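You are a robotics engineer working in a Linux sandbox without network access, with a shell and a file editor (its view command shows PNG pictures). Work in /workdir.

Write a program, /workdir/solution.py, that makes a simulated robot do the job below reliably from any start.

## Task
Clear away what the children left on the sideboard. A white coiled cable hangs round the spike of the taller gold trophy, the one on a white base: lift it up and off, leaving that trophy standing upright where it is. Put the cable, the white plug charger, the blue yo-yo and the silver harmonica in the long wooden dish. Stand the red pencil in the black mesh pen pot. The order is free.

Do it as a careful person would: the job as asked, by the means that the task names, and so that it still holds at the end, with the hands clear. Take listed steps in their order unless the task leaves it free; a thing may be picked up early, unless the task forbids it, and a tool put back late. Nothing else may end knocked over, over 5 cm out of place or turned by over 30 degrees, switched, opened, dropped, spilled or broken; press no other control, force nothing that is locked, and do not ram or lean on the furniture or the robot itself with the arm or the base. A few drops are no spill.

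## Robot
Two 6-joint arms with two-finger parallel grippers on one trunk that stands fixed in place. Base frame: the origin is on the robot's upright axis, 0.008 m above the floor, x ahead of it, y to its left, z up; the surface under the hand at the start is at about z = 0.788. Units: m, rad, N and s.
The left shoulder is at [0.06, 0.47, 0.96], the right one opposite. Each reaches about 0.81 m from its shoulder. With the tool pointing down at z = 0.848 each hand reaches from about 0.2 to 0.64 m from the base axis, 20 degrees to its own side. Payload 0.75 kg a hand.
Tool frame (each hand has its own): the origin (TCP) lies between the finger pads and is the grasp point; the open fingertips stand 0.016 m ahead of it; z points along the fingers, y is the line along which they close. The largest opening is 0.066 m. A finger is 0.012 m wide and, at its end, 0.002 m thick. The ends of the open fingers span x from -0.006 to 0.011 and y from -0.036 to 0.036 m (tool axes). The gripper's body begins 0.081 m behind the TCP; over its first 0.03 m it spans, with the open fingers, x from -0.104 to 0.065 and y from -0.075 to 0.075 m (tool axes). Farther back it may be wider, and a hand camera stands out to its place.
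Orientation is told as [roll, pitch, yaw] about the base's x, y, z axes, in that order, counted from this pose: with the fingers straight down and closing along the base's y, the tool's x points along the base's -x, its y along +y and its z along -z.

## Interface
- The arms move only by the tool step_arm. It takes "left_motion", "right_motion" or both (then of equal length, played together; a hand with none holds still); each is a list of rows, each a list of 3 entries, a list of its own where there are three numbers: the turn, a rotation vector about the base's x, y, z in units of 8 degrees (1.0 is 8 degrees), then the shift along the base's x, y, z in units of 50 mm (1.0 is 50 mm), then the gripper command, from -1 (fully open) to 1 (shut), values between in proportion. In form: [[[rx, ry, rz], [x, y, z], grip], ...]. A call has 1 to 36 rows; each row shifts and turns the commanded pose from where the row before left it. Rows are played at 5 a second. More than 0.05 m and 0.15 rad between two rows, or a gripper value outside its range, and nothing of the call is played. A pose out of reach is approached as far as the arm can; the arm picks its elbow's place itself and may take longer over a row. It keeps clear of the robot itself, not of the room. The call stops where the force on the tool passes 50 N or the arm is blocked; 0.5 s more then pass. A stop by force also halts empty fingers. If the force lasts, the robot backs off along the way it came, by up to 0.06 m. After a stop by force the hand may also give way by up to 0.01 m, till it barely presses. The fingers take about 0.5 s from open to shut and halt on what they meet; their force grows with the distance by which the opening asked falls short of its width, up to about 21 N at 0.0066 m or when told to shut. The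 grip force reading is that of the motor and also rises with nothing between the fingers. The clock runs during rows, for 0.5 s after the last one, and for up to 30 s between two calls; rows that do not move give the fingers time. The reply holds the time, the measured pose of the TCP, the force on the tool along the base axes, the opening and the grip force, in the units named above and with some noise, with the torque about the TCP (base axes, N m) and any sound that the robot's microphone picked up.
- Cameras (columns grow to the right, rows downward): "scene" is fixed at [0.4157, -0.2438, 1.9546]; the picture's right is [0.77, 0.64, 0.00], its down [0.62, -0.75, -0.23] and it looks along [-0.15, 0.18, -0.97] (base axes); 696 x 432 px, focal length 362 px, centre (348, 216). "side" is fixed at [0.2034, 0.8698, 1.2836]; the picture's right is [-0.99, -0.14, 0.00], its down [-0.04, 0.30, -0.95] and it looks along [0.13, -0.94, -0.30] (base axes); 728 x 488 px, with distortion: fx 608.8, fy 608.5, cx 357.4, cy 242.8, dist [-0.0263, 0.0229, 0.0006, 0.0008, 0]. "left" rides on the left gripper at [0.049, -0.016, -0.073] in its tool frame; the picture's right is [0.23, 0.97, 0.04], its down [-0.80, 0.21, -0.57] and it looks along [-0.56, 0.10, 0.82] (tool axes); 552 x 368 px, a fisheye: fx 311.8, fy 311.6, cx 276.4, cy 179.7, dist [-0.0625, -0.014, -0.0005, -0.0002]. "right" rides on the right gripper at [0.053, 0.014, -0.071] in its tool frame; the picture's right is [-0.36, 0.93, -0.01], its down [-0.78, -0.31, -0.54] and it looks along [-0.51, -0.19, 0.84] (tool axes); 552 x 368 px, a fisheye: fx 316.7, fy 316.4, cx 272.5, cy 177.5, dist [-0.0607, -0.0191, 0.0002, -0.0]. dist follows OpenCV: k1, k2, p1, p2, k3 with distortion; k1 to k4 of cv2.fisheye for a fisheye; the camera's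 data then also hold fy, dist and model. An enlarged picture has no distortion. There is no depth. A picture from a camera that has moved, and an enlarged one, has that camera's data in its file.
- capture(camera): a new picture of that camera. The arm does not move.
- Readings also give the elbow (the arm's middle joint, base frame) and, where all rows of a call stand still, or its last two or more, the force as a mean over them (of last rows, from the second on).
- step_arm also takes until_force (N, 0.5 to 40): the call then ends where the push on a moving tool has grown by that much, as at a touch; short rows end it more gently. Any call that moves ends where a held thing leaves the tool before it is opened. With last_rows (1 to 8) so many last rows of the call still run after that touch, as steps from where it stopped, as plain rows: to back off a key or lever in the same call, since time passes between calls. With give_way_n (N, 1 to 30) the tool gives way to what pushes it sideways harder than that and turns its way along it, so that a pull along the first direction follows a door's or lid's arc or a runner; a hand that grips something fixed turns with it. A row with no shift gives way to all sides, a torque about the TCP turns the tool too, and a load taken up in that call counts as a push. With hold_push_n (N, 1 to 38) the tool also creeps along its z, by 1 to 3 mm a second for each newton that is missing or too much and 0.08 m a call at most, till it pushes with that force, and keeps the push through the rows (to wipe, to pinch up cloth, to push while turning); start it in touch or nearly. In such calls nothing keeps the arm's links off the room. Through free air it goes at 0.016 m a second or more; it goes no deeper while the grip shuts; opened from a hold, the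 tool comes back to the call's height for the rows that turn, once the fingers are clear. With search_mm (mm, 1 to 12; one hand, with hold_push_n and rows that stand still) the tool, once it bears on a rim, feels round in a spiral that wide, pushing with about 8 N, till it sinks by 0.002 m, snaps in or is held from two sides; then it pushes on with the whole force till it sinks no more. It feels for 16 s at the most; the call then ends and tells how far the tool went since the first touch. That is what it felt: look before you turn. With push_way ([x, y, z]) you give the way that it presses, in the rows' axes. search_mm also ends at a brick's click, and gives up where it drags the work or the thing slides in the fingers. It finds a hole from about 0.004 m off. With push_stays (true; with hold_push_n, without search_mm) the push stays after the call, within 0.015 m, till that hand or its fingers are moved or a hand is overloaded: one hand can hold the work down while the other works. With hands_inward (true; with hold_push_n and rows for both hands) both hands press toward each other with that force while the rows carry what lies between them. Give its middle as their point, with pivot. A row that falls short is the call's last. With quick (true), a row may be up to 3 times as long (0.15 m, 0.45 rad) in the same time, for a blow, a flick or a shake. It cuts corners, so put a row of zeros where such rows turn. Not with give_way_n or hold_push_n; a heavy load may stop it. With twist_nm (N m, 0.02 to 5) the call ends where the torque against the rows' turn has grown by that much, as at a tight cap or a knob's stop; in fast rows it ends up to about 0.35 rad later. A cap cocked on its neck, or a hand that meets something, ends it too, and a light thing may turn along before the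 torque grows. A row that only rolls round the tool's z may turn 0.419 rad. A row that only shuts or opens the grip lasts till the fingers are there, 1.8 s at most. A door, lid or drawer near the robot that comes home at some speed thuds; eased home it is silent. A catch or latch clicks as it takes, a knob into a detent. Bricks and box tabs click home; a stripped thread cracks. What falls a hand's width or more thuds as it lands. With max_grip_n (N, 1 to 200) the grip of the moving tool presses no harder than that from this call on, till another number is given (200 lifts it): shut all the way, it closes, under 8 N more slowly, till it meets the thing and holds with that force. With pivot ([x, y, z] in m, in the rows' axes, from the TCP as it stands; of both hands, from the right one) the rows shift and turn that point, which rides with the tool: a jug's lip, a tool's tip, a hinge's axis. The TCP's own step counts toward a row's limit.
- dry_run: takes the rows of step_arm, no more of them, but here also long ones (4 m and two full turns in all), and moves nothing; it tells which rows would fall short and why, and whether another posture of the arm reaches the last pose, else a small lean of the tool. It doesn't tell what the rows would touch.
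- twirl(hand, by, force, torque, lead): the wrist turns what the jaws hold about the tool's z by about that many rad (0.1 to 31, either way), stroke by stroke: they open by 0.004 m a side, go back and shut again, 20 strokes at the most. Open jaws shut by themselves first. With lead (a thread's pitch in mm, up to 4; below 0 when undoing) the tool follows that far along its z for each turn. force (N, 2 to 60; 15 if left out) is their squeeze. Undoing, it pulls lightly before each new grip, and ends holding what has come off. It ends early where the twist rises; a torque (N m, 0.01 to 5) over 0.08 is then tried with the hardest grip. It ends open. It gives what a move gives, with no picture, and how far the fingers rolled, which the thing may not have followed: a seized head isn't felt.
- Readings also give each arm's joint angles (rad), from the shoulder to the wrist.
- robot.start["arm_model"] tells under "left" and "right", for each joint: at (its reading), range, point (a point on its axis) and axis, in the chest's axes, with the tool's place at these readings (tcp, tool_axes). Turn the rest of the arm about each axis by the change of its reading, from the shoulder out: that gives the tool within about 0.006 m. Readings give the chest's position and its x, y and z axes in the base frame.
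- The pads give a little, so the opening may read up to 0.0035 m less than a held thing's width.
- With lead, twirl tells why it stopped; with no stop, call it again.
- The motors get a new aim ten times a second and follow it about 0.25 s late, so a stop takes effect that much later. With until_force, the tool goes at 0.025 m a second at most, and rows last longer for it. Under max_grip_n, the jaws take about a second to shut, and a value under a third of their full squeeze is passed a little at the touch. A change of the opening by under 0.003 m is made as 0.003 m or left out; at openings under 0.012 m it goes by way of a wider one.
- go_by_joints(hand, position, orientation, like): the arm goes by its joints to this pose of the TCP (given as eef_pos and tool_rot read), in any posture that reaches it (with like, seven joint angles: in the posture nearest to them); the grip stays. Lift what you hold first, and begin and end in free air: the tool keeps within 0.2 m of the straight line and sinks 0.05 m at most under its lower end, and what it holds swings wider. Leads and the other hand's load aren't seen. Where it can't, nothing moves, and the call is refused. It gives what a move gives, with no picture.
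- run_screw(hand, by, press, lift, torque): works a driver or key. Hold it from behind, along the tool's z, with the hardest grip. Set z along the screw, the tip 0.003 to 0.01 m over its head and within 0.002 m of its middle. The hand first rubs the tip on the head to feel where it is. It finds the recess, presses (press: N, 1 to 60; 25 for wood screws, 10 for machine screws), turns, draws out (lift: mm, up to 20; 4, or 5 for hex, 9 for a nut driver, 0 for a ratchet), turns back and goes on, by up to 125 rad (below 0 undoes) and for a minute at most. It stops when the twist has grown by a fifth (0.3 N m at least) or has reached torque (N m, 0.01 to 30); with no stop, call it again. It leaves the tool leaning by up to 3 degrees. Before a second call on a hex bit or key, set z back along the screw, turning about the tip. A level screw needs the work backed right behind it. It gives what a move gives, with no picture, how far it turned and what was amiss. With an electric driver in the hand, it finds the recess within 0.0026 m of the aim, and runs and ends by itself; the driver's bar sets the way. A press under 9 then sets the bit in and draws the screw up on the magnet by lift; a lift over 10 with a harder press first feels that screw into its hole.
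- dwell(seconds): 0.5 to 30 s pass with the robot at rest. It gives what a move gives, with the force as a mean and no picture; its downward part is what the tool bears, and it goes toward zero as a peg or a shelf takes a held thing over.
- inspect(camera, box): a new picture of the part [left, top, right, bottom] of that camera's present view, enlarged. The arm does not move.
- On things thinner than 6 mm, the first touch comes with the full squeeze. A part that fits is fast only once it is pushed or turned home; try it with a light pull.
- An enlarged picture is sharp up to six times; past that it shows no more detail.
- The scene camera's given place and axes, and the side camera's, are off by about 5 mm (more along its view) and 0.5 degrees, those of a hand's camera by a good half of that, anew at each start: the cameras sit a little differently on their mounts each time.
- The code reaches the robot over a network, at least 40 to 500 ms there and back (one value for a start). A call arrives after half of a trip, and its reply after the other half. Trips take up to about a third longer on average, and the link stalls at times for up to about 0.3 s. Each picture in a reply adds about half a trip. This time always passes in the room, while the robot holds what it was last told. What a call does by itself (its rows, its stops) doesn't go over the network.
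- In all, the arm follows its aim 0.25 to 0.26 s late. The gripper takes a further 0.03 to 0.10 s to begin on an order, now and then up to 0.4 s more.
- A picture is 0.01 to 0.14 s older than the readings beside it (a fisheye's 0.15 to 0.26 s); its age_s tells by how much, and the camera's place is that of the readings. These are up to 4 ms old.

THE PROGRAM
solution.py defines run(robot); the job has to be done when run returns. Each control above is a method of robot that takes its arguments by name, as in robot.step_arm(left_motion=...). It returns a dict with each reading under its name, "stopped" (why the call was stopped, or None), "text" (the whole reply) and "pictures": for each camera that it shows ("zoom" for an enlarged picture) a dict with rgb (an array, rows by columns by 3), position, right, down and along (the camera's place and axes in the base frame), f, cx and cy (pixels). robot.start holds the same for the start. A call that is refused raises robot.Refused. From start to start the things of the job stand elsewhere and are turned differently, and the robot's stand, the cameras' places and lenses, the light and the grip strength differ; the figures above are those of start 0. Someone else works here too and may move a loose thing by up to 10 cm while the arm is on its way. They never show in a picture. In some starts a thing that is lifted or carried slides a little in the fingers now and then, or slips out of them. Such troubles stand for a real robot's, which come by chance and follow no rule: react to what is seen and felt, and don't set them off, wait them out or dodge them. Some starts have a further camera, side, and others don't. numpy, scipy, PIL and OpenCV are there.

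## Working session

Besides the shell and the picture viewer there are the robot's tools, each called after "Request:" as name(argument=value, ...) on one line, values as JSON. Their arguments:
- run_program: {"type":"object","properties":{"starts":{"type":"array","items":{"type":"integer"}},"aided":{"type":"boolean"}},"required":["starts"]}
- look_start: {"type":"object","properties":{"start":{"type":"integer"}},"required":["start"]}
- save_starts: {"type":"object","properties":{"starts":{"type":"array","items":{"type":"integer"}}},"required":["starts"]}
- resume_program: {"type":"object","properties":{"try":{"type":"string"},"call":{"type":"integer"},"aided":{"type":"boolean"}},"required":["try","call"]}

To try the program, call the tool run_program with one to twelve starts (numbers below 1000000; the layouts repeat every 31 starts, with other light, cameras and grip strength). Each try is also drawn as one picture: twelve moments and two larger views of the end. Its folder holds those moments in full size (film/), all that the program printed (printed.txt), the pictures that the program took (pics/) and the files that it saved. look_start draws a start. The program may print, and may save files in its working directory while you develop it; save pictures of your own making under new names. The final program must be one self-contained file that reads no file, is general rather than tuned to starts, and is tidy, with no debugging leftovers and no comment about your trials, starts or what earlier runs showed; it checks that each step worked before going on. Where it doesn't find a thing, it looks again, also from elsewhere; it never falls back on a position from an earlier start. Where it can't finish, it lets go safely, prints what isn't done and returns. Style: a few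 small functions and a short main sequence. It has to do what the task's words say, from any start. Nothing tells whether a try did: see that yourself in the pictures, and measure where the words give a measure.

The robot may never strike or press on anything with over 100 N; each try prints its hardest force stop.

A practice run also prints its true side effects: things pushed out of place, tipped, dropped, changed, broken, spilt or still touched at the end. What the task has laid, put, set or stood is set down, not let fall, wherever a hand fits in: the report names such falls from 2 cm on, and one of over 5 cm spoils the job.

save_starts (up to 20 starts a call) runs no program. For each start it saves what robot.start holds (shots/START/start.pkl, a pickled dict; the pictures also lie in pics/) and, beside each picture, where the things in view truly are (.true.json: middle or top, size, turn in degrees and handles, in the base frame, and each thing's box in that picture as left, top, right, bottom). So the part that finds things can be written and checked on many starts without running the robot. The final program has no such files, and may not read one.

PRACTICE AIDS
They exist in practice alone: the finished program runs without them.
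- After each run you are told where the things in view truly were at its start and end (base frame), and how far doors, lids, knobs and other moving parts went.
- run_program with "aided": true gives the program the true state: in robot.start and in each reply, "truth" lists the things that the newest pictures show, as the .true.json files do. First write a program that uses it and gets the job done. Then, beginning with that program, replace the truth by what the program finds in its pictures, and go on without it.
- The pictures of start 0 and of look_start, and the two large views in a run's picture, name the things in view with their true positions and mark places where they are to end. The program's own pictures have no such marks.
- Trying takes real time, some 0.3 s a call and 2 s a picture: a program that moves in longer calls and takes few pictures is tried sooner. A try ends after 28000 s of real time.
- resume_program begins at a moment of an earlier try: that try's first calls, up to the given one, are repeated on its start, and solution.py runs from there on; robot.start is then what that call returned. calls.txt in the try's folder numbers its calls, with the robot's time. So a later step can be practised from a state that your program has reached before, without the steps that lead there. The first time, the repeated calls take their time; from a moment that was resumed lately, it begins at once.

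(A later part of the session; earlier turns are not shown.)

View /workdir/view/m1.png

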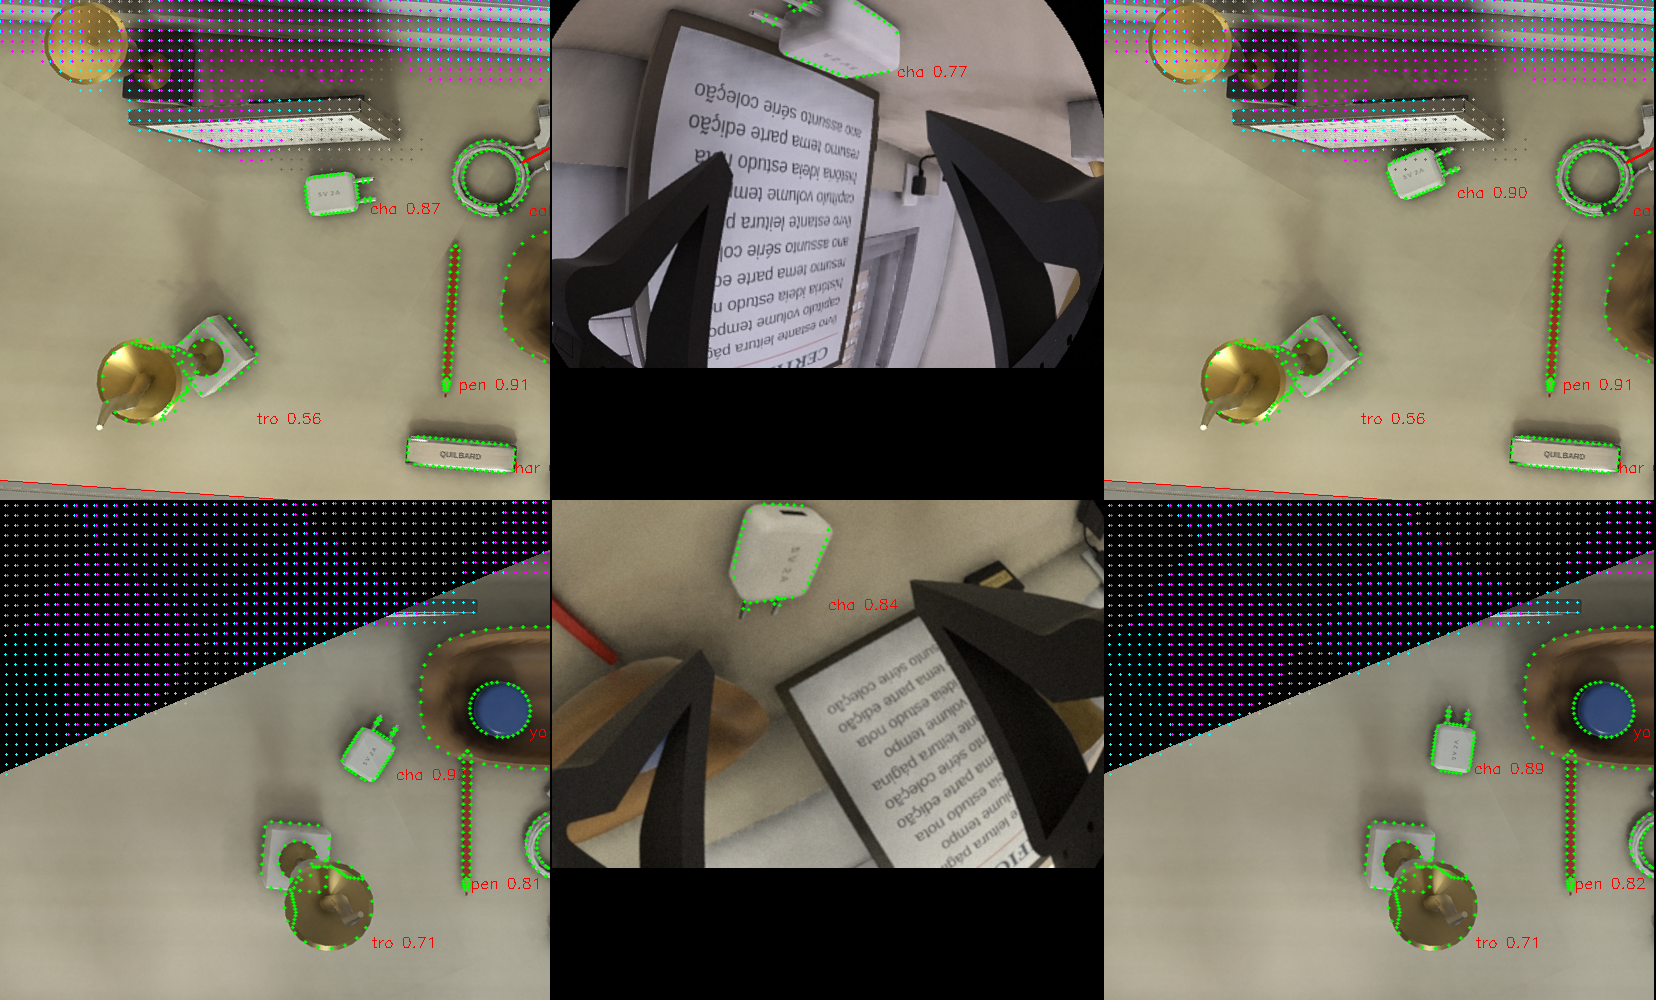

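```bash
cd /workdir && wc -l src/*.py && cat src/a_head.py src/b_shapes.py src/c_vision.py
```

```text
   69 src/a_head.py
  130 src/b_shapes.py
  187 src/c_vision.py
  208 src/d_room.py
  248 src/e_arm.py
  122 src/f_calib.py
  183 src/g_plan.py
  162 src/h_main.py
   95 src/z_dev.py
 1404 total
"""Clear the sideboard: cable, charger, yo-yo and harmonica into the dish, pencil into the pen pot.

The things are found by fitting their outlines to the pictures. The arms are calibrated against
them with the hand cameras. Then one thing at a time is planned, moved and looked for again.
Lengths are in metres and angles in radians, unless they are marked as millimetres.
"""
from copy import copy
from dataclasses import dataclass, replace

import cv2
import numpy as np
from scipy import ndimage
from scipy.optimize import least_squares
from scipy.sparse.csgraph import dijkstra
from scipy.spatial.transform import Rotation

MM = 0.001
UP = np.array([0.0, 0.0, 1.0])
RANDOM = np.random.default_rng(0)


# ---------------------------------------------------------------- Geometry and search

def turn(axes, *angles):
    """Rotation matrices for successive turns about the named axes."""
    result = np.eye(3)
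    for axis, angle in zip(axes, angles):
        i, j = {"x": (1, 2), "y": (2, 0), "z": (0, 1)}[axis]
        step = np.tile(np.eye(3), np.shape(angle) + (1, 1))
        step[..., i, i] = step[..., j, j] = np.cos(angle)
        step[..., j, i], step[..., i, j] = np.sin(angle), -np.sin(angle)
        result = result @ step
    return result


def length(vectors):
    return np.sqrt(np.einsum("...i,...i", vectors, vectors))


def unit(vectors):
    return vectors / (length(vectors)[..., None] + 1e-12)


def vectors(*parts):
    return np.stack(np.broadcast_arrays(*parts), axis=-1)


def placed(points, origin, axes):
    """Points given in a frame, or in each of many frames, as seen from outside it."""
    return np.expand_dims(origin, -2) + points @ np.swapaxes(axes, -1, -2)


def excess(value, limit=0.0):
    return np.maximum(value - limit, 0.0)


def search(cost, seeds, spread, rounds, lines=4, brood=128, last_step=0.05):
    """Breed ever fewer lines of parameter rows towards the least cost. Returns the best row and its cost."""
    best = seeds[np.argsort(cost(seeds))]
    for step, count in np.geomspace([1, lines], [last_step, 1], rounds):
        best = best[:round(count)]
        size = len(best), brood // len(best), len(spread)
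        young = best[:, None] + RANDOM.normal(size=size) * (RANDOM.random(size) < 0.4) * spread * step
        young[:, 0] = best
        costs = cost(np.vstack(young)).reshape(size[:2])
        best = young[np.arange(len(best)), costs.argmin(axis=1)][np.argsort(costs.min(axis=1))]
    return best[0], costs.min()


# ---------------------------------------------------------------- What the things look like (mm)

WHITE, BLUE, BROWN, RED, DARK = range(5)


def loop(tint, half_x, half_y, z, power=2, count=32, tube=0, rise=0, hole=False, start=0.5):
    """Edges round a superellipse. Each row: point, tangent, tube radius, half height, tint."""
    angle = np.linspace(0, 2 * np.pi, 721)
    circle = vectors(np.cos(angle), np.sin(angle))
    curve = np.sign(circle) * np.abs(circle) ** (2 / power) * [half_x, half_y]
    run = np.r_[0, np.cumsum(length(np.diff(curve, axis=0)))]
    stops = (np.arange(count) + start) * run[-1] / count
    x, y = (np.interp(stops, run, part) for part in curve.T)
    dx, dy = (np.interp(stops, run, part) * (-1 if hole else 1) for part in unit(np.gradient(curve, axis=0)).T)
    return vectors(x, y, z, dx, dy, 0, tube, rise, tint)


def rod(tint, start, end, radii, count):
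    """Edges along both sides of a rod or cone."""
    points = np.linspace(start, end, count).T
    radius = np.linspace(*radii, count)
    return np.vstack([vectors(*points, *(side * np.subtract(end, start)), radius, 0, tint) for side in (1, -1)])


def block(half_x, half_y, corner, bottom, top, x=0, wall=np.inf):
    """An upright solid with rounded corners, hollow if it has a wall."""
    return np.array([x, half_x, half_y, corner, bottom, top, wall]) * MM


def disc(radius, bottom, top, wall=np.inf):
    return block(radius, radius, radius, bottom, top, wall=wall)


ROUND = np.zeros((1, 3))
OBLONG = vectors(0, 0, np.radians(np.arange(0, 180, 10)))
TILTED = np.array([[0, 0, 0], [0.7, 0, 0], [0, 0.7, 0], [0.5, 0.5, 0], [0.5, -0.5, 0]])


class Shape:
    """A thing's edges, for finding it, and its solid blocks, for keeping clear of it."""

    def __init__(self, attitudes, edges, blocks, size_range=0.09):
        self.attitudes, self.blocks, self.size_range = attitudes, blocks, size_range
        edges = np.vstack(edges)
        self.points, self.tangents = edges[:, :3] * MM, edges[:, 3:6]
        self.tube, self.rise, self.tints = edges[:, 6:7] * MM, edges[:, 7:8] * MM, edges[:, 8]
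        self.width, self.height = min(2 * blocks[0][2], blocks[0][6]), blocks[0][5]


# The first shape of each thing is the usual one; a second one is the thing lying on its side.
SHAPES = {
    "dish": [Shape(OBLONG, [loop(BROWN, 150, 68, 46, 3.3, 64)],
                   [block(126, 63, 50, 0, 22, wall=12),
                    block(138, 66, 53, 22, 35, wall=10), block(148, 68, 55, 35, 48, wall=8)])],
    "pen pot": [Shape(ROUND, [loop(DARK, 40, 40, 4, rise=3), loop(DARK, 38, 38, 96, count=20, tube=2),
                              loop(DARK, 38, 38, 96, count=12, tube=2, hole=True)],
                      [disc(41, 0, 99, wall=5)], 0.04)],
    "cable": [Shape(TILTED, [loop(WHITE, 30, 30, 7, tube=4.3, rise=2.2),
                             loop(WHITE, 30, 30, 7, tube=4.3, rise=2.2, hole=True)],
                    [disc(35, 1, 13, wall=10), block(23, 26, 12, 2, 12, x=58)])],
    "trophy": [Shape(ROUND, [loop(BROWN, 34, 34, 212, count=20), loop(BROWN, 18, 18, 38, count=12),
                             loop(WHITE, 28, 28, 18, 12, 24, rise=18),
                             rod(BROWN, (0, 0, 90), (0, 0, 122), (8, 20), 4),
                             rod(BROWN, (0, 0, 130), (0, 0, 178), (21, 25), 6),
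                             rod(BROWN, (0, 0, 185), (0, 0, 208), (26.5, 33), 4)],
                     [block(29, 29, 3, 0, 38), disc(14, 38, 110), disc(26, 110, 185), disc(35, 185, 206),
                      disc(8, 206, 238), disc(13, 238, 300), disc(15, 300, 346)], 0.06)],
    "yo-yo": [Shape(ROUND, [loop(BLUE, 21, 21, 18, tube=6, rise=10)], [disc(27.5, 0, 36)]),
              Shape(OBLONG, [loop(BLUE, 21.5, 12, 27, 5, tube=6, rise=12)], [block(27.5, 18, 6, 0, 55)])],
    "pencil": [Shape(OBLONG, [rod(RED, (-61, 0, 3.5), (61, 0, 3.5), (3.6, 3.6), 18),
                              [[65, 0, 3.5, 0, 1, 0, 0, 0, RED], [-65, 0, 3.5, 0, -1, 0, 0, 0, RED]] * 3,
                              rod(BROWN, (68, 0, 3.5), (76, 0, 3.5), (3, 1.5), 4)],
                     [block(75, 3.6, 1, 0, 7, x=8)], 0.02)],
    "harmonica": [Shape(OBLONG, [loop(WHITE, 47, 10, 18, 14, 40, tube=3)], [block(51, 14, 2, 0, 21.5)]),
                  Shape(OBLONG, [loop(WHITE, 48, 8, 14, 14, 40, tube=3, rise=10)], [block(51, 11, 2, 0, 28)])],
    "charger": [Shape(OBLONG, [loop(WHITE, 19, 13.5, 12, 9, tube=4.5, rise=7),
                               rod(WHITE, (31, 9.5, 12), (36, 9.5, 12), (1.5, 1.5), 2),
                               rod(WHITE, (31, -9.5, 12), (36, -9.5, 12), (1.5, 1.5), 2)],
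                      [block(24, 18, 5, 0, 24), block(8, 11, 1, 10, 14, x=31)]),
                Shape(OBLONG, [loop(WHITE, 19, 7.5, 18, 9, tube=4.5, rise=13),
                               rod(WHITE, (31, 0, 27), (36, 0, 27), (1.5, 1.5), 3)],
                      [block(24, 12, 5, 0, 36), block(8, 2, 1, 7, 29, x=31)])],
}


@dataclass
class Thing:
    """A shape at a pose: x, y, z of its foot, its turns about x, y and z, and its scale."""
    name: str
    shape: Shape
    pose: np.ndarray
    score: float = 0.0

    @property
    def origin(self):
        return self.pose[:3]

    @property
    def axes(self):
        return turn("xyz", *self.pose[3:6])

    @property
    def scale(self):
        return self.pose[6]

    def turned(self, angle):
        return replace(self, pose=self.pose + [0, 0, 0, 0, 0, angle, 0])

    def hulls(self):
        """Points round the bottom and top of each block, in the thing's own axes."""
        for x, half_x, half_y, corner, bottom, top, _ in self.shape.blocks:
            rim = loop(0, half_x, half_y, 0, 2 * min(half_x, half_y) / corner, 16, start=0)[:, :3]
            yield np.vstack([rim + [x, 0, bottom], rim + [x, 0, top]]) * self.scale

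    def distance(self, points):
        """How far the points are outside the thing."""
        x, y, z = np.moveaxis((points - self.origin) @ self.axes / self.scale, -1, 0)
        nearest = np.inf
        for middle, half_x, half_y, corner, bottom, top, wall in self.shape.blocks:
            dx, dy = abs(x - middle) - half_x + corner, abs(y) - half_y + corner
            side = beyond(dx, dy) - corner
            nearest = np.minimum(nearest, beyond(np.maximum(side, -side - wall), np.maximum(z - top, bottom - z)))
        return nearest * self.scale


def beyond(first, second):
    """The signed distance from a corner, given the distances beyond its two sides."""
    return np.sqrt(excess(first) ** 2 + excess(second) ** 2) + np.minimum(np.maximum(first, second), 0)


# ---------------------------------------------------------------- Finding things in pictures

UNSEEN, SEEN = 0.3, 0.52  # an outline's score where it is hidden, and the least that counts as found
CELL = 2.5 * MM
AREA = vectors(*np.meshgrid(np.arange(0.17, 0.85, CELL), np.arange(-0.65, 0.65, CELL), indexing="ij"), 0)


class View:
    """A picture, split into tints. `locate` gives the camera's place and axes as now calibrated."""

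    def __init__(self, picture, locate, blind, table_points):
        self.picture, self.locate, self.blind, self.hidden = picture, locate, blind, blind.copy()
        red, green, blue = np.log(cv2.GaussianBlur(np.float32(picture["rgb"]), (0, 0), 0.7) + 6).transpose(2, 0, 1)
        colours = np.dstack([blue - red, red - green, (red + green + blue) / 3])
        cool, ruddy, light = (colours - self.table_colour(colours, table_points)).transpose(2, 0, 1).copy()
        pale = np.minimum(cool / 0.1 + excess(light) / 0.25, 2.5)
        white = np.clip(np.minimum(pale, excess(np.minimum(5 * (light + 1), 10 * (0.75 - cool)))), -1.5, None)
        self.tints = np.stack([white, excess(cool) / 0.5, -cool / 0.25, ruddy / 0.5, -light / 0.45])
        light = cv2.medianBlur(light, 5)
        edges = cv2.GaussianBlur(light, (0, 0), 2.5) - cv2.GaussianBlur(light, (0, 0), 1.2) > 0.04
        self.busy = grow(edges, 4) | grow((abs(cv2.medianBlur(cool, 5)) > 0.13) | (light < -1.05), 1)

    def table_colour(self, colours, table_points):
        """The colour that the bare table has, or would have, at each pixel."""
        small = colours[4::8, 4::8]
        on_table = np.zeros(small.shape[:2] + (1,), np.float32)
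        columns, rows = self.pixels(table_points[self.look_up(self.hidden, table_points) == 0]).astype(int).T // 8
        on_table[np.minimum(rows, len(small) - 1), np.minimum(columns, small.shape[1] - 1)] = 1
        colour = np.median(small[on_table[..., 0] >= on_table.max()], axis=0)
        for _ in range(6):
            weight = on_table * np.exp(-length((small - colour) / [0.08, 0.06, 0.35])[..., None] ** 2)
            total = cv2.GaussianBlur(np.dstack([small * weight, weight]), (0, 0), 6)
            colour = (total[..., :3] + 0.002 * colour) / (total[..., 3:] + 0.002)
        return cv2.resize(np.float32(colour), colours.shape[1::-1])

    def pixels(self, points):
        eye, axes = self.locate()
        return lens(self.picture, (points - eye) @ axes)

    def look_up(self, mask, points):
        """The mask's value where the points are seen; 1 outside the picture."""
        return ndimage.map_coordinates(mask, np.moveaxis(self.pixels(points), -1, 0)[::-1], order=0, cval=1)

    def tint(self, points, which):
        """The tint seen at the points; NaN where they are hidden or outside the picture."""
        column, row = np.moveaxis(self.pixels(points), -1, 0)
        value = ndimage.map_coordinates(self.tints, np.broadcast_arrays(which, row, column), order=1)
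        return np.where(ndimage.map_coordinates(self.hidden, [row, column], order=0, cval=1), np.nan, value)

    def uncovered(self):
        """The view without the parts hidden that things found in it cover."""
        view = copy(self)
        view.hidden = self.blind
        return view

    def cover(self, thing):
        """The mask of the picture that a thing covers."""
        return paint(self.hidden.shape, [self.pixels(placed(hull, thing.origin, thing.axes)) for hull in thing.hulls()])


def lens(picture, points):
    """Pixels of points that are given in the camera's axes."""
    depth = np.maximum(points[..., 2:], MM)
    flat = points[..., :2] / depth
    if picture.get("model") == "fisheye":
        angle = np.arctan(length(flat))
        flat = unit(flat) * (angle * np.polyval([*picture["dist"][::-1], 1], angle ** 2))[..., None]
    return flat * [picture["f"], picture.get("fy", picture["f"])] + [picture["cx"], picture["cy"]]


def camera_frame(picture):
    return np.array(picture["position"]), np.column_stack([picture[axis] for axis in ("right", "down", "along")])


def paint(size, patches):
    mask = np.zeros(size, np.uint8)
    for pixels in patches:
        cv2.fillConvexPoly(mask, cv2.convexHull(np.rint(pixels).astype(np.int32)), 1)
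    return mask


def grow(mask, pixels):
    return cv2.dilate(np.uint8(mask), cv2.getStructuringElement(cv2.MORPH_ELLIPSE, (2 * pixels + 1,) * 2))


def silhouette(shape, poses, view):
    """For each pose, points on the shape's outline as the view sees it, and the way outward there."""
    axes, scale = turn("xyz", *poses[:, 3:6].T), poses[:, 6, None, None]
    points = placed(scale * shape.points, poses[:, :3], axes)
    out = unit(np.cross(placed(shape.tangents, np.zeros(3), axes), view.locate()[0] - points))
    up = axes[:, None, :, 2]
    return points + scale * (shape.tube * out + shape.rise * up * np.sign((out * up).sum(-1, keepdims=True))), out


def contrast(shape, poses, view, gap):
    """For each pose, how much of the shape's outline shows a step in its tint (-1 to 1)."""
    rim, out = silhouette(shape, poses, view)
    inside, outside = view.tint(np.stack([rim - gap * out, rim + gap * out]), shape.tints)
    return np.nan_to_num(np.tanh(inside - outside), nan=UNSEEN).mean(axis=1)


def merit(thing, view):
    """A match's score; less for a pale thing that is dark in parts or runs on into something larger."""
    if thing.name not in ("harmonica", "charger"):
        return thing.score
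    rim, out = silhouette(thing.shape, thing.pose[None], view)
    dark = np.nan_to_num(view.tint(rim - 5 * MM * out, DARK) - 0.6).clip(0, 1)
    return thing.score - 0.4 * dark.mean() - 0.4 * (view.tint(rim + 10 * MM * out, WHITE) > 0.6).mean()


def fit(thing, views, shift=4 * MM, lift=0.0, tilt=0.0, yaw=0.1, scale=0.03, tries=300):
    """The thing, moved by about the given amounts to where its outline fits the views best."""
    def cost(poses, gap):
        misshapen = excess(abs(poses[:, 6] - 1), thing.shape.size_range) + excess(length(poses[:, 3:5]), 0.85)
        return 10 * misshapen - sum(contrast(thing.shape, poses, view, gap) for view in views) / len(views)

    has_sides = thing.shape.attitudes is OBLONG or thing.name == "trophy"
    spread = np.array([shift, shift, lift, tilt, tilt, yaw * has_sides, scale])
    seeds = np.vstack([thing.pose, thing.pose + spread * RANDOM.normal(size=(tries, 7))])
    spread = np.minimum(spread, [4 * MM, 4 * MM, 4 * MM, 0.15, 0.15, 0.1, 0.03])
    rough, _ = search(lambda poses: cost(poses, 3.5 * MM), seeds, spread, 7, tries // 75, 100 + tries // 8, 0.3)
    pose, _ = search(lambda poses: cost(poses, 1.2 * MM), rough[None], spread / 2, rounds=9)
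    score = max(contrast(thing.shape, pose[None], view, 2.2 * MM)[0] for view in views)
    return replace(thing, pose=pose, score=score)


def likely_poses(shape, view, z, allowed):
    """The few places in the allowed part of AREA where the view's edges look most like the shape."""
    main = (shape.tints == shape.tints[0]) & (shape.points[:, 2] == shape.points[0, 2])
    left, top, width, height = cv2.boundingRect(cv2.dilate(np.uint8(allowed), np.ones((61, 61))))
    part = np.s_[top:top + height + 2, left:left + width + 2]
    area, allowed, count = AREA[part], allowed[part], 6 if allowed.mean() > 0.03 else 2
    tint = view.tint(area + UP * (z + shape.points[0, 2]), shape.tints[0]).astype(np.float32)
    slopes = np.nan_to_num([cv2.Sobel(tint, -1, i, 1 - i, ksize=5) / 48 for i in (0, 1)])
    slopes /= np.sqrt(1 + (slopes ** 2).sum(axis=0))
    scores = []
    for attitude in shape.attitudes:
        axes = turn("xyz", *attitude)
        out = unit(np.cross(shape.tangents[main] @ axes.T, UP))
        cells = np.rint((shape.points[main] * [1, 1, 0] @ axes.T + shape.tube[main] * out) / CELL).astype(int)[:, :2]
        reach = abs(cells).max()
        kernel = np.zeros((2 * reach + 1, 2 * reach + 1, 3), np.float32)
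        np.add.at(kernel, tuple((cells + reach).T), -out)
        scores.append(sum(cv2.filter2D(slopes[i], -1, kernel[..., i]) for i in (0, 1)))
    best = np.max(scores, axis=0) * allowed
    peaks = np.argwhere((best == ndimage.maximum_filter(best, 9)) & (best > 0))
    for i, j in sorted(peaks, key=lambda cell: -best[tuple(cell)])[:count]:
        yield np.r_[area[i, j, :2], z, shape.attitudes[np.argmax([score[i, j] for score in scores])], 1]


def find(name, view, z, allowed, **freedom):
    """The best match for a thing with its foot at height z, or None."""
    best, least = None, SEEN
    for shape in SHAPES[name]:
        matches = [fit(Thing(name, shape, pose), [view], **freedom) for pose in likely_poses(shape, view, z, allowed)]
        if name in ("pencil", "charger"):
            matches += [fit(match.turned(angle), [view], yaw=0.03)
                        for match in matches for angle in (0, np.pi) if match.score > least - 0.1]
        for match in matches:
            if merit(match, view) > least:
                best, least = match, merit(match, view)
        least += 0.12 if best else 0.05
    return best


def aim_plugs(cable, views):
    """The cable, turned so that its plugs lie where all views show white beside the coil."""
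    angles, radii, heights = np.meshgrid(np.radians(np.arange(0, 360, 4)), np.arange(44, 68, 3), [7, 0, -7, -14])
    points = placed(cable.scale * MM * vectors(radii * np.cos(angles), radii * np.sin(angles), heights), cable.origin, cable.axes)
    white = np.nan_to_num([view.tint(points, WHITE) - view.tint(points, DARK) for view in views], nan=1).clip(0.2, 3)
    share = np.exp(np.log(white).mean(axis=0)).max(axis=2).mean(axis=0)
    return cable.turned(angles[0, ndimage.gaussian_filter1d(share ** 2, 6, mode="wrap").argmax(), 0])


def overhead_picture(whole, parts, table):
    """The scene camera's pictures, joined into one that looks straight down at 1 mm a pixel."""
    eye = np.array(whole["position"])
    joined = dict(position=eye, right=[0, -1, 0], down=[-1, 0, 0], along=-UP, rgb=np.zeros((850, 1500, 3), np.uint8),
                  f=(eye[2] - table) / MM, cx=(0.75 - eye[1]) / MM, cy=(0.95 - eye[0]) / MM)
    corners = vectors([0.3, 0.3, 0.6, 0.6], [-0.3, 0.3, 0.3, -0.3], table) - eye
    for picture in [whole, *parts]:
        pixels = [np.float32(lens(each, corners @ camera_frame(each)[1])) for each in (picture, joined)]
        cv2.warpPerspective(np.maximum(picture["rgb"], 1), cv2.getPerspectiveTransform(*pixels), (1500, 850),
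                            joined["rgb"], borderMode=cv2.BORDER_TRANSPARENT)
    return joined
```

```bash
cd /workdir && cat src/d_room.py
```

```text
# ---------------------------------------------------------------- What is known of the room

JOBS = {"yo-yo": "dish", "charger": "dish", "harmonica": "dish", "cable": "dish", "pencil": "pen pot"}
TABLE_DEPTH, CUP_HEIGHT, SPIKE_HEIGHT = 0.45, 0.216, 0.346
STANDING_PENCIL = Shape(ROUND, [loop(RED, 40, 40, 120)], [disc(62, 90, 158)])
VOXEL = 0.01
SPACE = vectors(*np.meshgrid(*(np.arange(*span, VOXEL) for span in ((0.1, 0.9), (-0.7, 0.7), (0, 0.6))), indexing="ij"))


class Room:
    """The sideboard, the things on it and the space that other things take up."""

    def __init__(self, robot):
        self.robot = robot
        self.errors = np.zeros(7)  # the scene camera's shift and turn, and the table's height
        self.edge = np.array([0.3, 0.0])  # the front edge: its x at y = 0, and its slope
        self.things, self.view, self.clutter = {}, None, None
        self.may_hang = True  # whether the cable can still be on the trophy
        self.misses = []  # things that a hand's camera did not find where the scene camera showed them

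    @property
    def table(self):
        return 0.795 + self.errors[6]

    def depth(self, points):
        """How far the points lie behind the sideboard's front edge."""
        return points[..., 0] - self.edge[0] - self.edge[1] * points[..., 1]

    def on_table(self, margin=0.0):
        return abs(self.depth(AREA) - TABLE_DEPTH / 2) < TABLE_DEPTH / 2 - margin

    def table_points(self):
        return AREA[self.on_table(0.02)] + UP * self.table

    def hangs(self, thing):
        return thing is not None and thing.name == "cable" and thing.origin[2] > self.table + 0.1

    def in_dish(self, points):
        """Under 1 for points within the dish's rim."""
        dish = self.things["dish"]
        return (abs(((points - dish.origin) @ dish.axes)[..., :2] / dish.scale / [0.143, 0.063]) ** 3.3).sum(axis=-1)

    def is_done(self, name):
        thing = self.things.get(name)
        if not thing or JOBS.get(name) not in self.things:
            return False
        if name == "pencil":
            return thing.shape is STANDING_PENCIL
        return not self.hangs(thing) and self.in_dish(thing.origin) < 0.8

    def scene_view(self, sharp, arm=None):
        """What the scene camera sees now, past the arm if one is out; if sharp, put together from enlarged parts."""
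        whole = self.robot.capture(camera="scene")["pictures"]["scene"]
        size = np.array(whole["rgb"].shape[1::-1])
        eye, axes = camera_frame(whole)
        wanted = lens(whole, (AREA[12:-24:8, 60:-20:8].reshape(-1, 3) + UP * self.table - eye) @ axes).clip(0, size - 1)
        low, span = wanted.min(axis=0), np.ptp(wanted, axis=0) + 1
        step = span / np.ceil(span / (size * whole["f"] / 1100))
        tiles, counts = np.unique((wanted - low) // step, axis=0, return_counts=True)
        boxes = [np.r_[low + tile * step - 1, low + (tile + 1) * step + 1].clip(0, np.tile(size, 2)).tolist()
                 for tile in tiles[counts > 20] if sharp]
        parts = [self.robot.inspect(camera="scene", box=box)["pictures"]["zoom"] for box in boxes]
        picture = overhead_picture(whole, parts, self.table)
        down, blind = camera_frame(picture)[1], grow(picture["rgb"].max(axis=2) == 0, 5)
        for middle, radius in zip(*arm.balls(arm.joints, arm.width)) if arm else ():
            pixel, size = lens(picture, (middle - eye) @ down), (radius + 0.012) * picture["f"] / (eye - middle)[2]
            cv2.circle(blind, pixel.astype(int), int(size), 1, -1)
        return View(picture, lambda: (eye + self.errors[:3], turn("xyz", *self.errors[3:6]) @ down), blind, self.table_points())

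    def survey(self):
        """Look at the sideboard, with the arms out of the way, and bring everything up to date."""
        view = self.scene_view(sharp=True)
        self.find_edge(view)
        self.update(view)
        self.map_clutter(view)
        self.view = view

    def update(self, view):
        for name in SHAPES:
            thing = self.locate(name, view)
            self.things.pop(name, None)
            if thing:
                self.things[name] = thing
                view.busy &= ~grow(view.cover(thing), 9)
                if name != "dish" and not self.hangs(thing):
                    view.hidden |= view.cover(thing)
            if name == "trophy" and "cable" in self.things:
                view.hidden |= view.cover(self.things["cable"])

    def still_there(self, name, arm):
        """Whether the dish or pot is where it was, seen past the arm above it. If not, all is looked for anew."""
        known, views = self.things[name], [self.scene_view(False, arm), arm.look(self)]
        matches = [fit(known, views, shift=shift, scale=0, tries=3000) for shift in (2 * MM, 0.05)]
        here, best = sum(contrast(known.shape, np.array([match.pose for match in matches]), view, 3 * MM) for view in views)
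        if best < here + 0.15 and length(matches[0].origin - known.origin) < 0.008:
            return True
        self.things[name] = moved = matches[int(best > here)]
        self.update(self.scene_view(True, arm))
        self.things[name] = moved
        return length(moved.origin - known.origin) < 0.008

    def missed(self, thing):
        self.misses.append(thing)
        del self.things[thing.name]

    def find_edge(self, view):
        """The front edge is the line along which the warm top meets the cooler floor."""
        def cost(lines):
            y = np.linspace(-0.55, 0.55, 80)
            points = vectors(lines[:, :1] + lines[:, 1:] * y, y, self.table)
            top, floor = (view.tint(points + [step, 0, 0], BROWN) for step in (4 * MM, -4 * MM))
            bare = 1 - view.look_up(view.busy, points + [0.015, 0, 0])
            return -np.nan_to_num(np.tanh(4 * (top - floor)) * bare * np.exp(-(top / 0.3) ** 2)).mean(axis=1)

        lines = vectors(*np.meshgrid(np.arange(0.18, 0.38, 0.004), np.arange(-0.2, 0.2, 0.01))).reshape(-1, 2)
        self.edge, _ = search(cost, lines, [2 * MM, 0.005], rounds=4)
        y = np.array([-0.8, 0.8, 0.8, -0.8])
        floor = vectors(self.edge[0] + self.edge[1] * y + [0.008, 0.008, -0.4, -0.4], y, self.table)
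        view.busy &= ~paint(view.busy.shape, [view.pixels(floor)])

    def locate(self, name, view):
        """Where the view shows a thing: near its last place if it is still there, else anywhere."""
        known = self.things.get(name)
        if name == "trophy":
            return self.locate_trophy(known, view)
        if known and known.shape is not STANDING_PENCIL:
            near = fit(known, [view], shift=6 * MM, scale=0.01)
            if near.score > SEEN + 0.05:
                return self.settled(near, [view])
        found = self.search(name, view)
        if found and not (self.is_done(name) and self.was_there(found)):
            return self.settled(found, [view])
        if name == "pencil":
            return Thing(name, STANDING_PENCIL, self.things["pen pot"].pose) if self.pencil_stands(view) else None
        return known if known and self.may_be_there(known, view) else None

    def was_there(self, match):
        """Whether the match already showed in the last survey, while the thing itself was elsewhere."""
        return contrast(match.shape, match.pose[None], self.view.uncovered(), 2.2 * MM)[0] > match.score - 0.15

    def may_be_there(self, thing, view):
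        """Whether a thing whose outline isn't seen is largely hidden, or shows in part among others in the dish."""
        tint = view.tint(placed(thing.scale * thing.shape.points, thing.origin, thing.axes), thing.shape.tints)
        return (np.isnan(tint) | (tint > 0) & self.is_done(thing.name)).mean() > 0.35

    def locate_trophy(self, known, view):
        """The tall trophy is the one under the cable; once known, it is followed from its last place."""
        cable = self.things.get("cable")
        if self.hangs(cable) and (not known or length(cable.origin[:2] - known.origin[:2]) > 0.035):
            guess = Thing("trophy", SHAPES["trophy"][0], np.r_[cable.origin[:2], self.table, 0, 0, 0, known.scale if known else 1])
            return fit(guess, [view], shift=0.015, yaw=1, scale=0, tries=2500)
        if not known:
            return None
        moved = fit(known, [view], shift=0.05, scale=0, tries=3000)
        return moved if moved.score > contrast(known.shape, known.pose[None], view, 3.5 * MM)[0] + 0.15 else known

    def search(self, name, view):
        """The best match anywhere on the sideboard; for the cable also at the height of the trophy's cup."""
        doubts = sum(length(AREA[..., :2] - miss.origin[:2]) < 0.04 for miss in self.misses if miss.name == name)
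        lying = find(name, view, self.table, self.on_table(0.005) & (doubts < 2))
        if name != "cable":
            return lying
        trophy = self.things.get("trophy")
        near = length(AREA[..., :2] - trophy.origin[:2]) < 0.13 if trophy else self.on_table()
        hanging = find(name, view, self.table + CUP_HEIGHT, near, tilt=0.5, tries=3000) if self.may_hang else None
        return hanging if hanging and (not trophy or not lying or hanging.score > lying.score) else lying

    def pencil_stands(self, view):
        """Whether something red shows in and above the pen pot's mouth."""
        if "pen pot" not in self.things:
            return False
        mouth = view.cover(Thing("pencil", STANDING_PENCIL, self.things["pen pot"].pose))
        return (view.tints[RED][mouth > 0] > 0.8).sum() > 12

    def settled(self, thing, views):
        """The thing, resting on what is under it."""
        if thing.name == "cable":
            thing = aim_plugs(thing, views)
        if not self.hangs(thing):
            in_dish = thing.name in JOBS and "dish" in self.things and self.in_dish(thing.origin) < 0.8
            thing.pose[2] = self.table + (0.01 if in_dish else 0)
        return thing

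    def map_clutter(self, view):
        """Distances from the wall and from whatever else may stand on the sideboard."""
        unseen = view.blind
        covered = np.any([unseen, *(view.cover(self.things[name]) for name in {"trophy", "cable"} & set(self.things))], axis=0)
        other = np.uint8(ndimage.binary_fill_holes(cv2.morphologyEx(view.busy & ~unseen, cv2.MORPH_CLOSE, np.ones((11, 11)))))
        _, labels, stats, _ = cv2.connectedComponentsWithStats(cv2.morphologyEx(other, cv2.MORPH_OPEN, np.ones((7, 7))))
        other = np.uint8((labels > 0) & (stats[labels, cv2.CC_STAT_AREA] > 700)) | unseen
        feet, depth, y = SPACE[:, :, :1], self.depth(SPACE[:, :, :1]), SPACE[:, :, :1, 1]
        # Heights don't show from above: allow for a television on the right and for tall things at the back.
        height = np.select([(y < -0.3) & (depth > 0.11), depth > np.where(y > 0.4, 0.37, 0.25)], [0.55, 0.27], 0.07)
        stands = (view.look_up(grow(other, 25), feet + UP * self.table) > 0) & (depth > 0.02) & (SPACE[..., 2] < height)
        stands &= view.look_up(grow(other, 3) | covered & grow(other, 25), SPACE + UP * self.table) > 0
        self.clutter = VOXEL * (ndimage.distance_transform_edt(~(stands | (depth > TABLE_DEPTH))) - 0.5)

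    def distance(self, points, without=None):
        """How far the points are from everything but the table's top; exact up to a few centimetres."""
        cells = np.moveaxis(points - SPACE[0, 0, 0] - UP * self.table, -1, 0) / VOXEL
        nearest = ndimage.map_coordinates(self.clutter, cells, order=1, mode="nearest")
        for thing in self.things.values():
            near = length(points[..., :2] - thing.origin[:2]) < (0.22 if thing.name == "dish" else 0.14)
            if thing.name != without and near.any():
                nearest[near] = np.minimum(nearest[near], thing.distance(points[near]) - 0.02 * self.hangs(thing))
        return nearest
```

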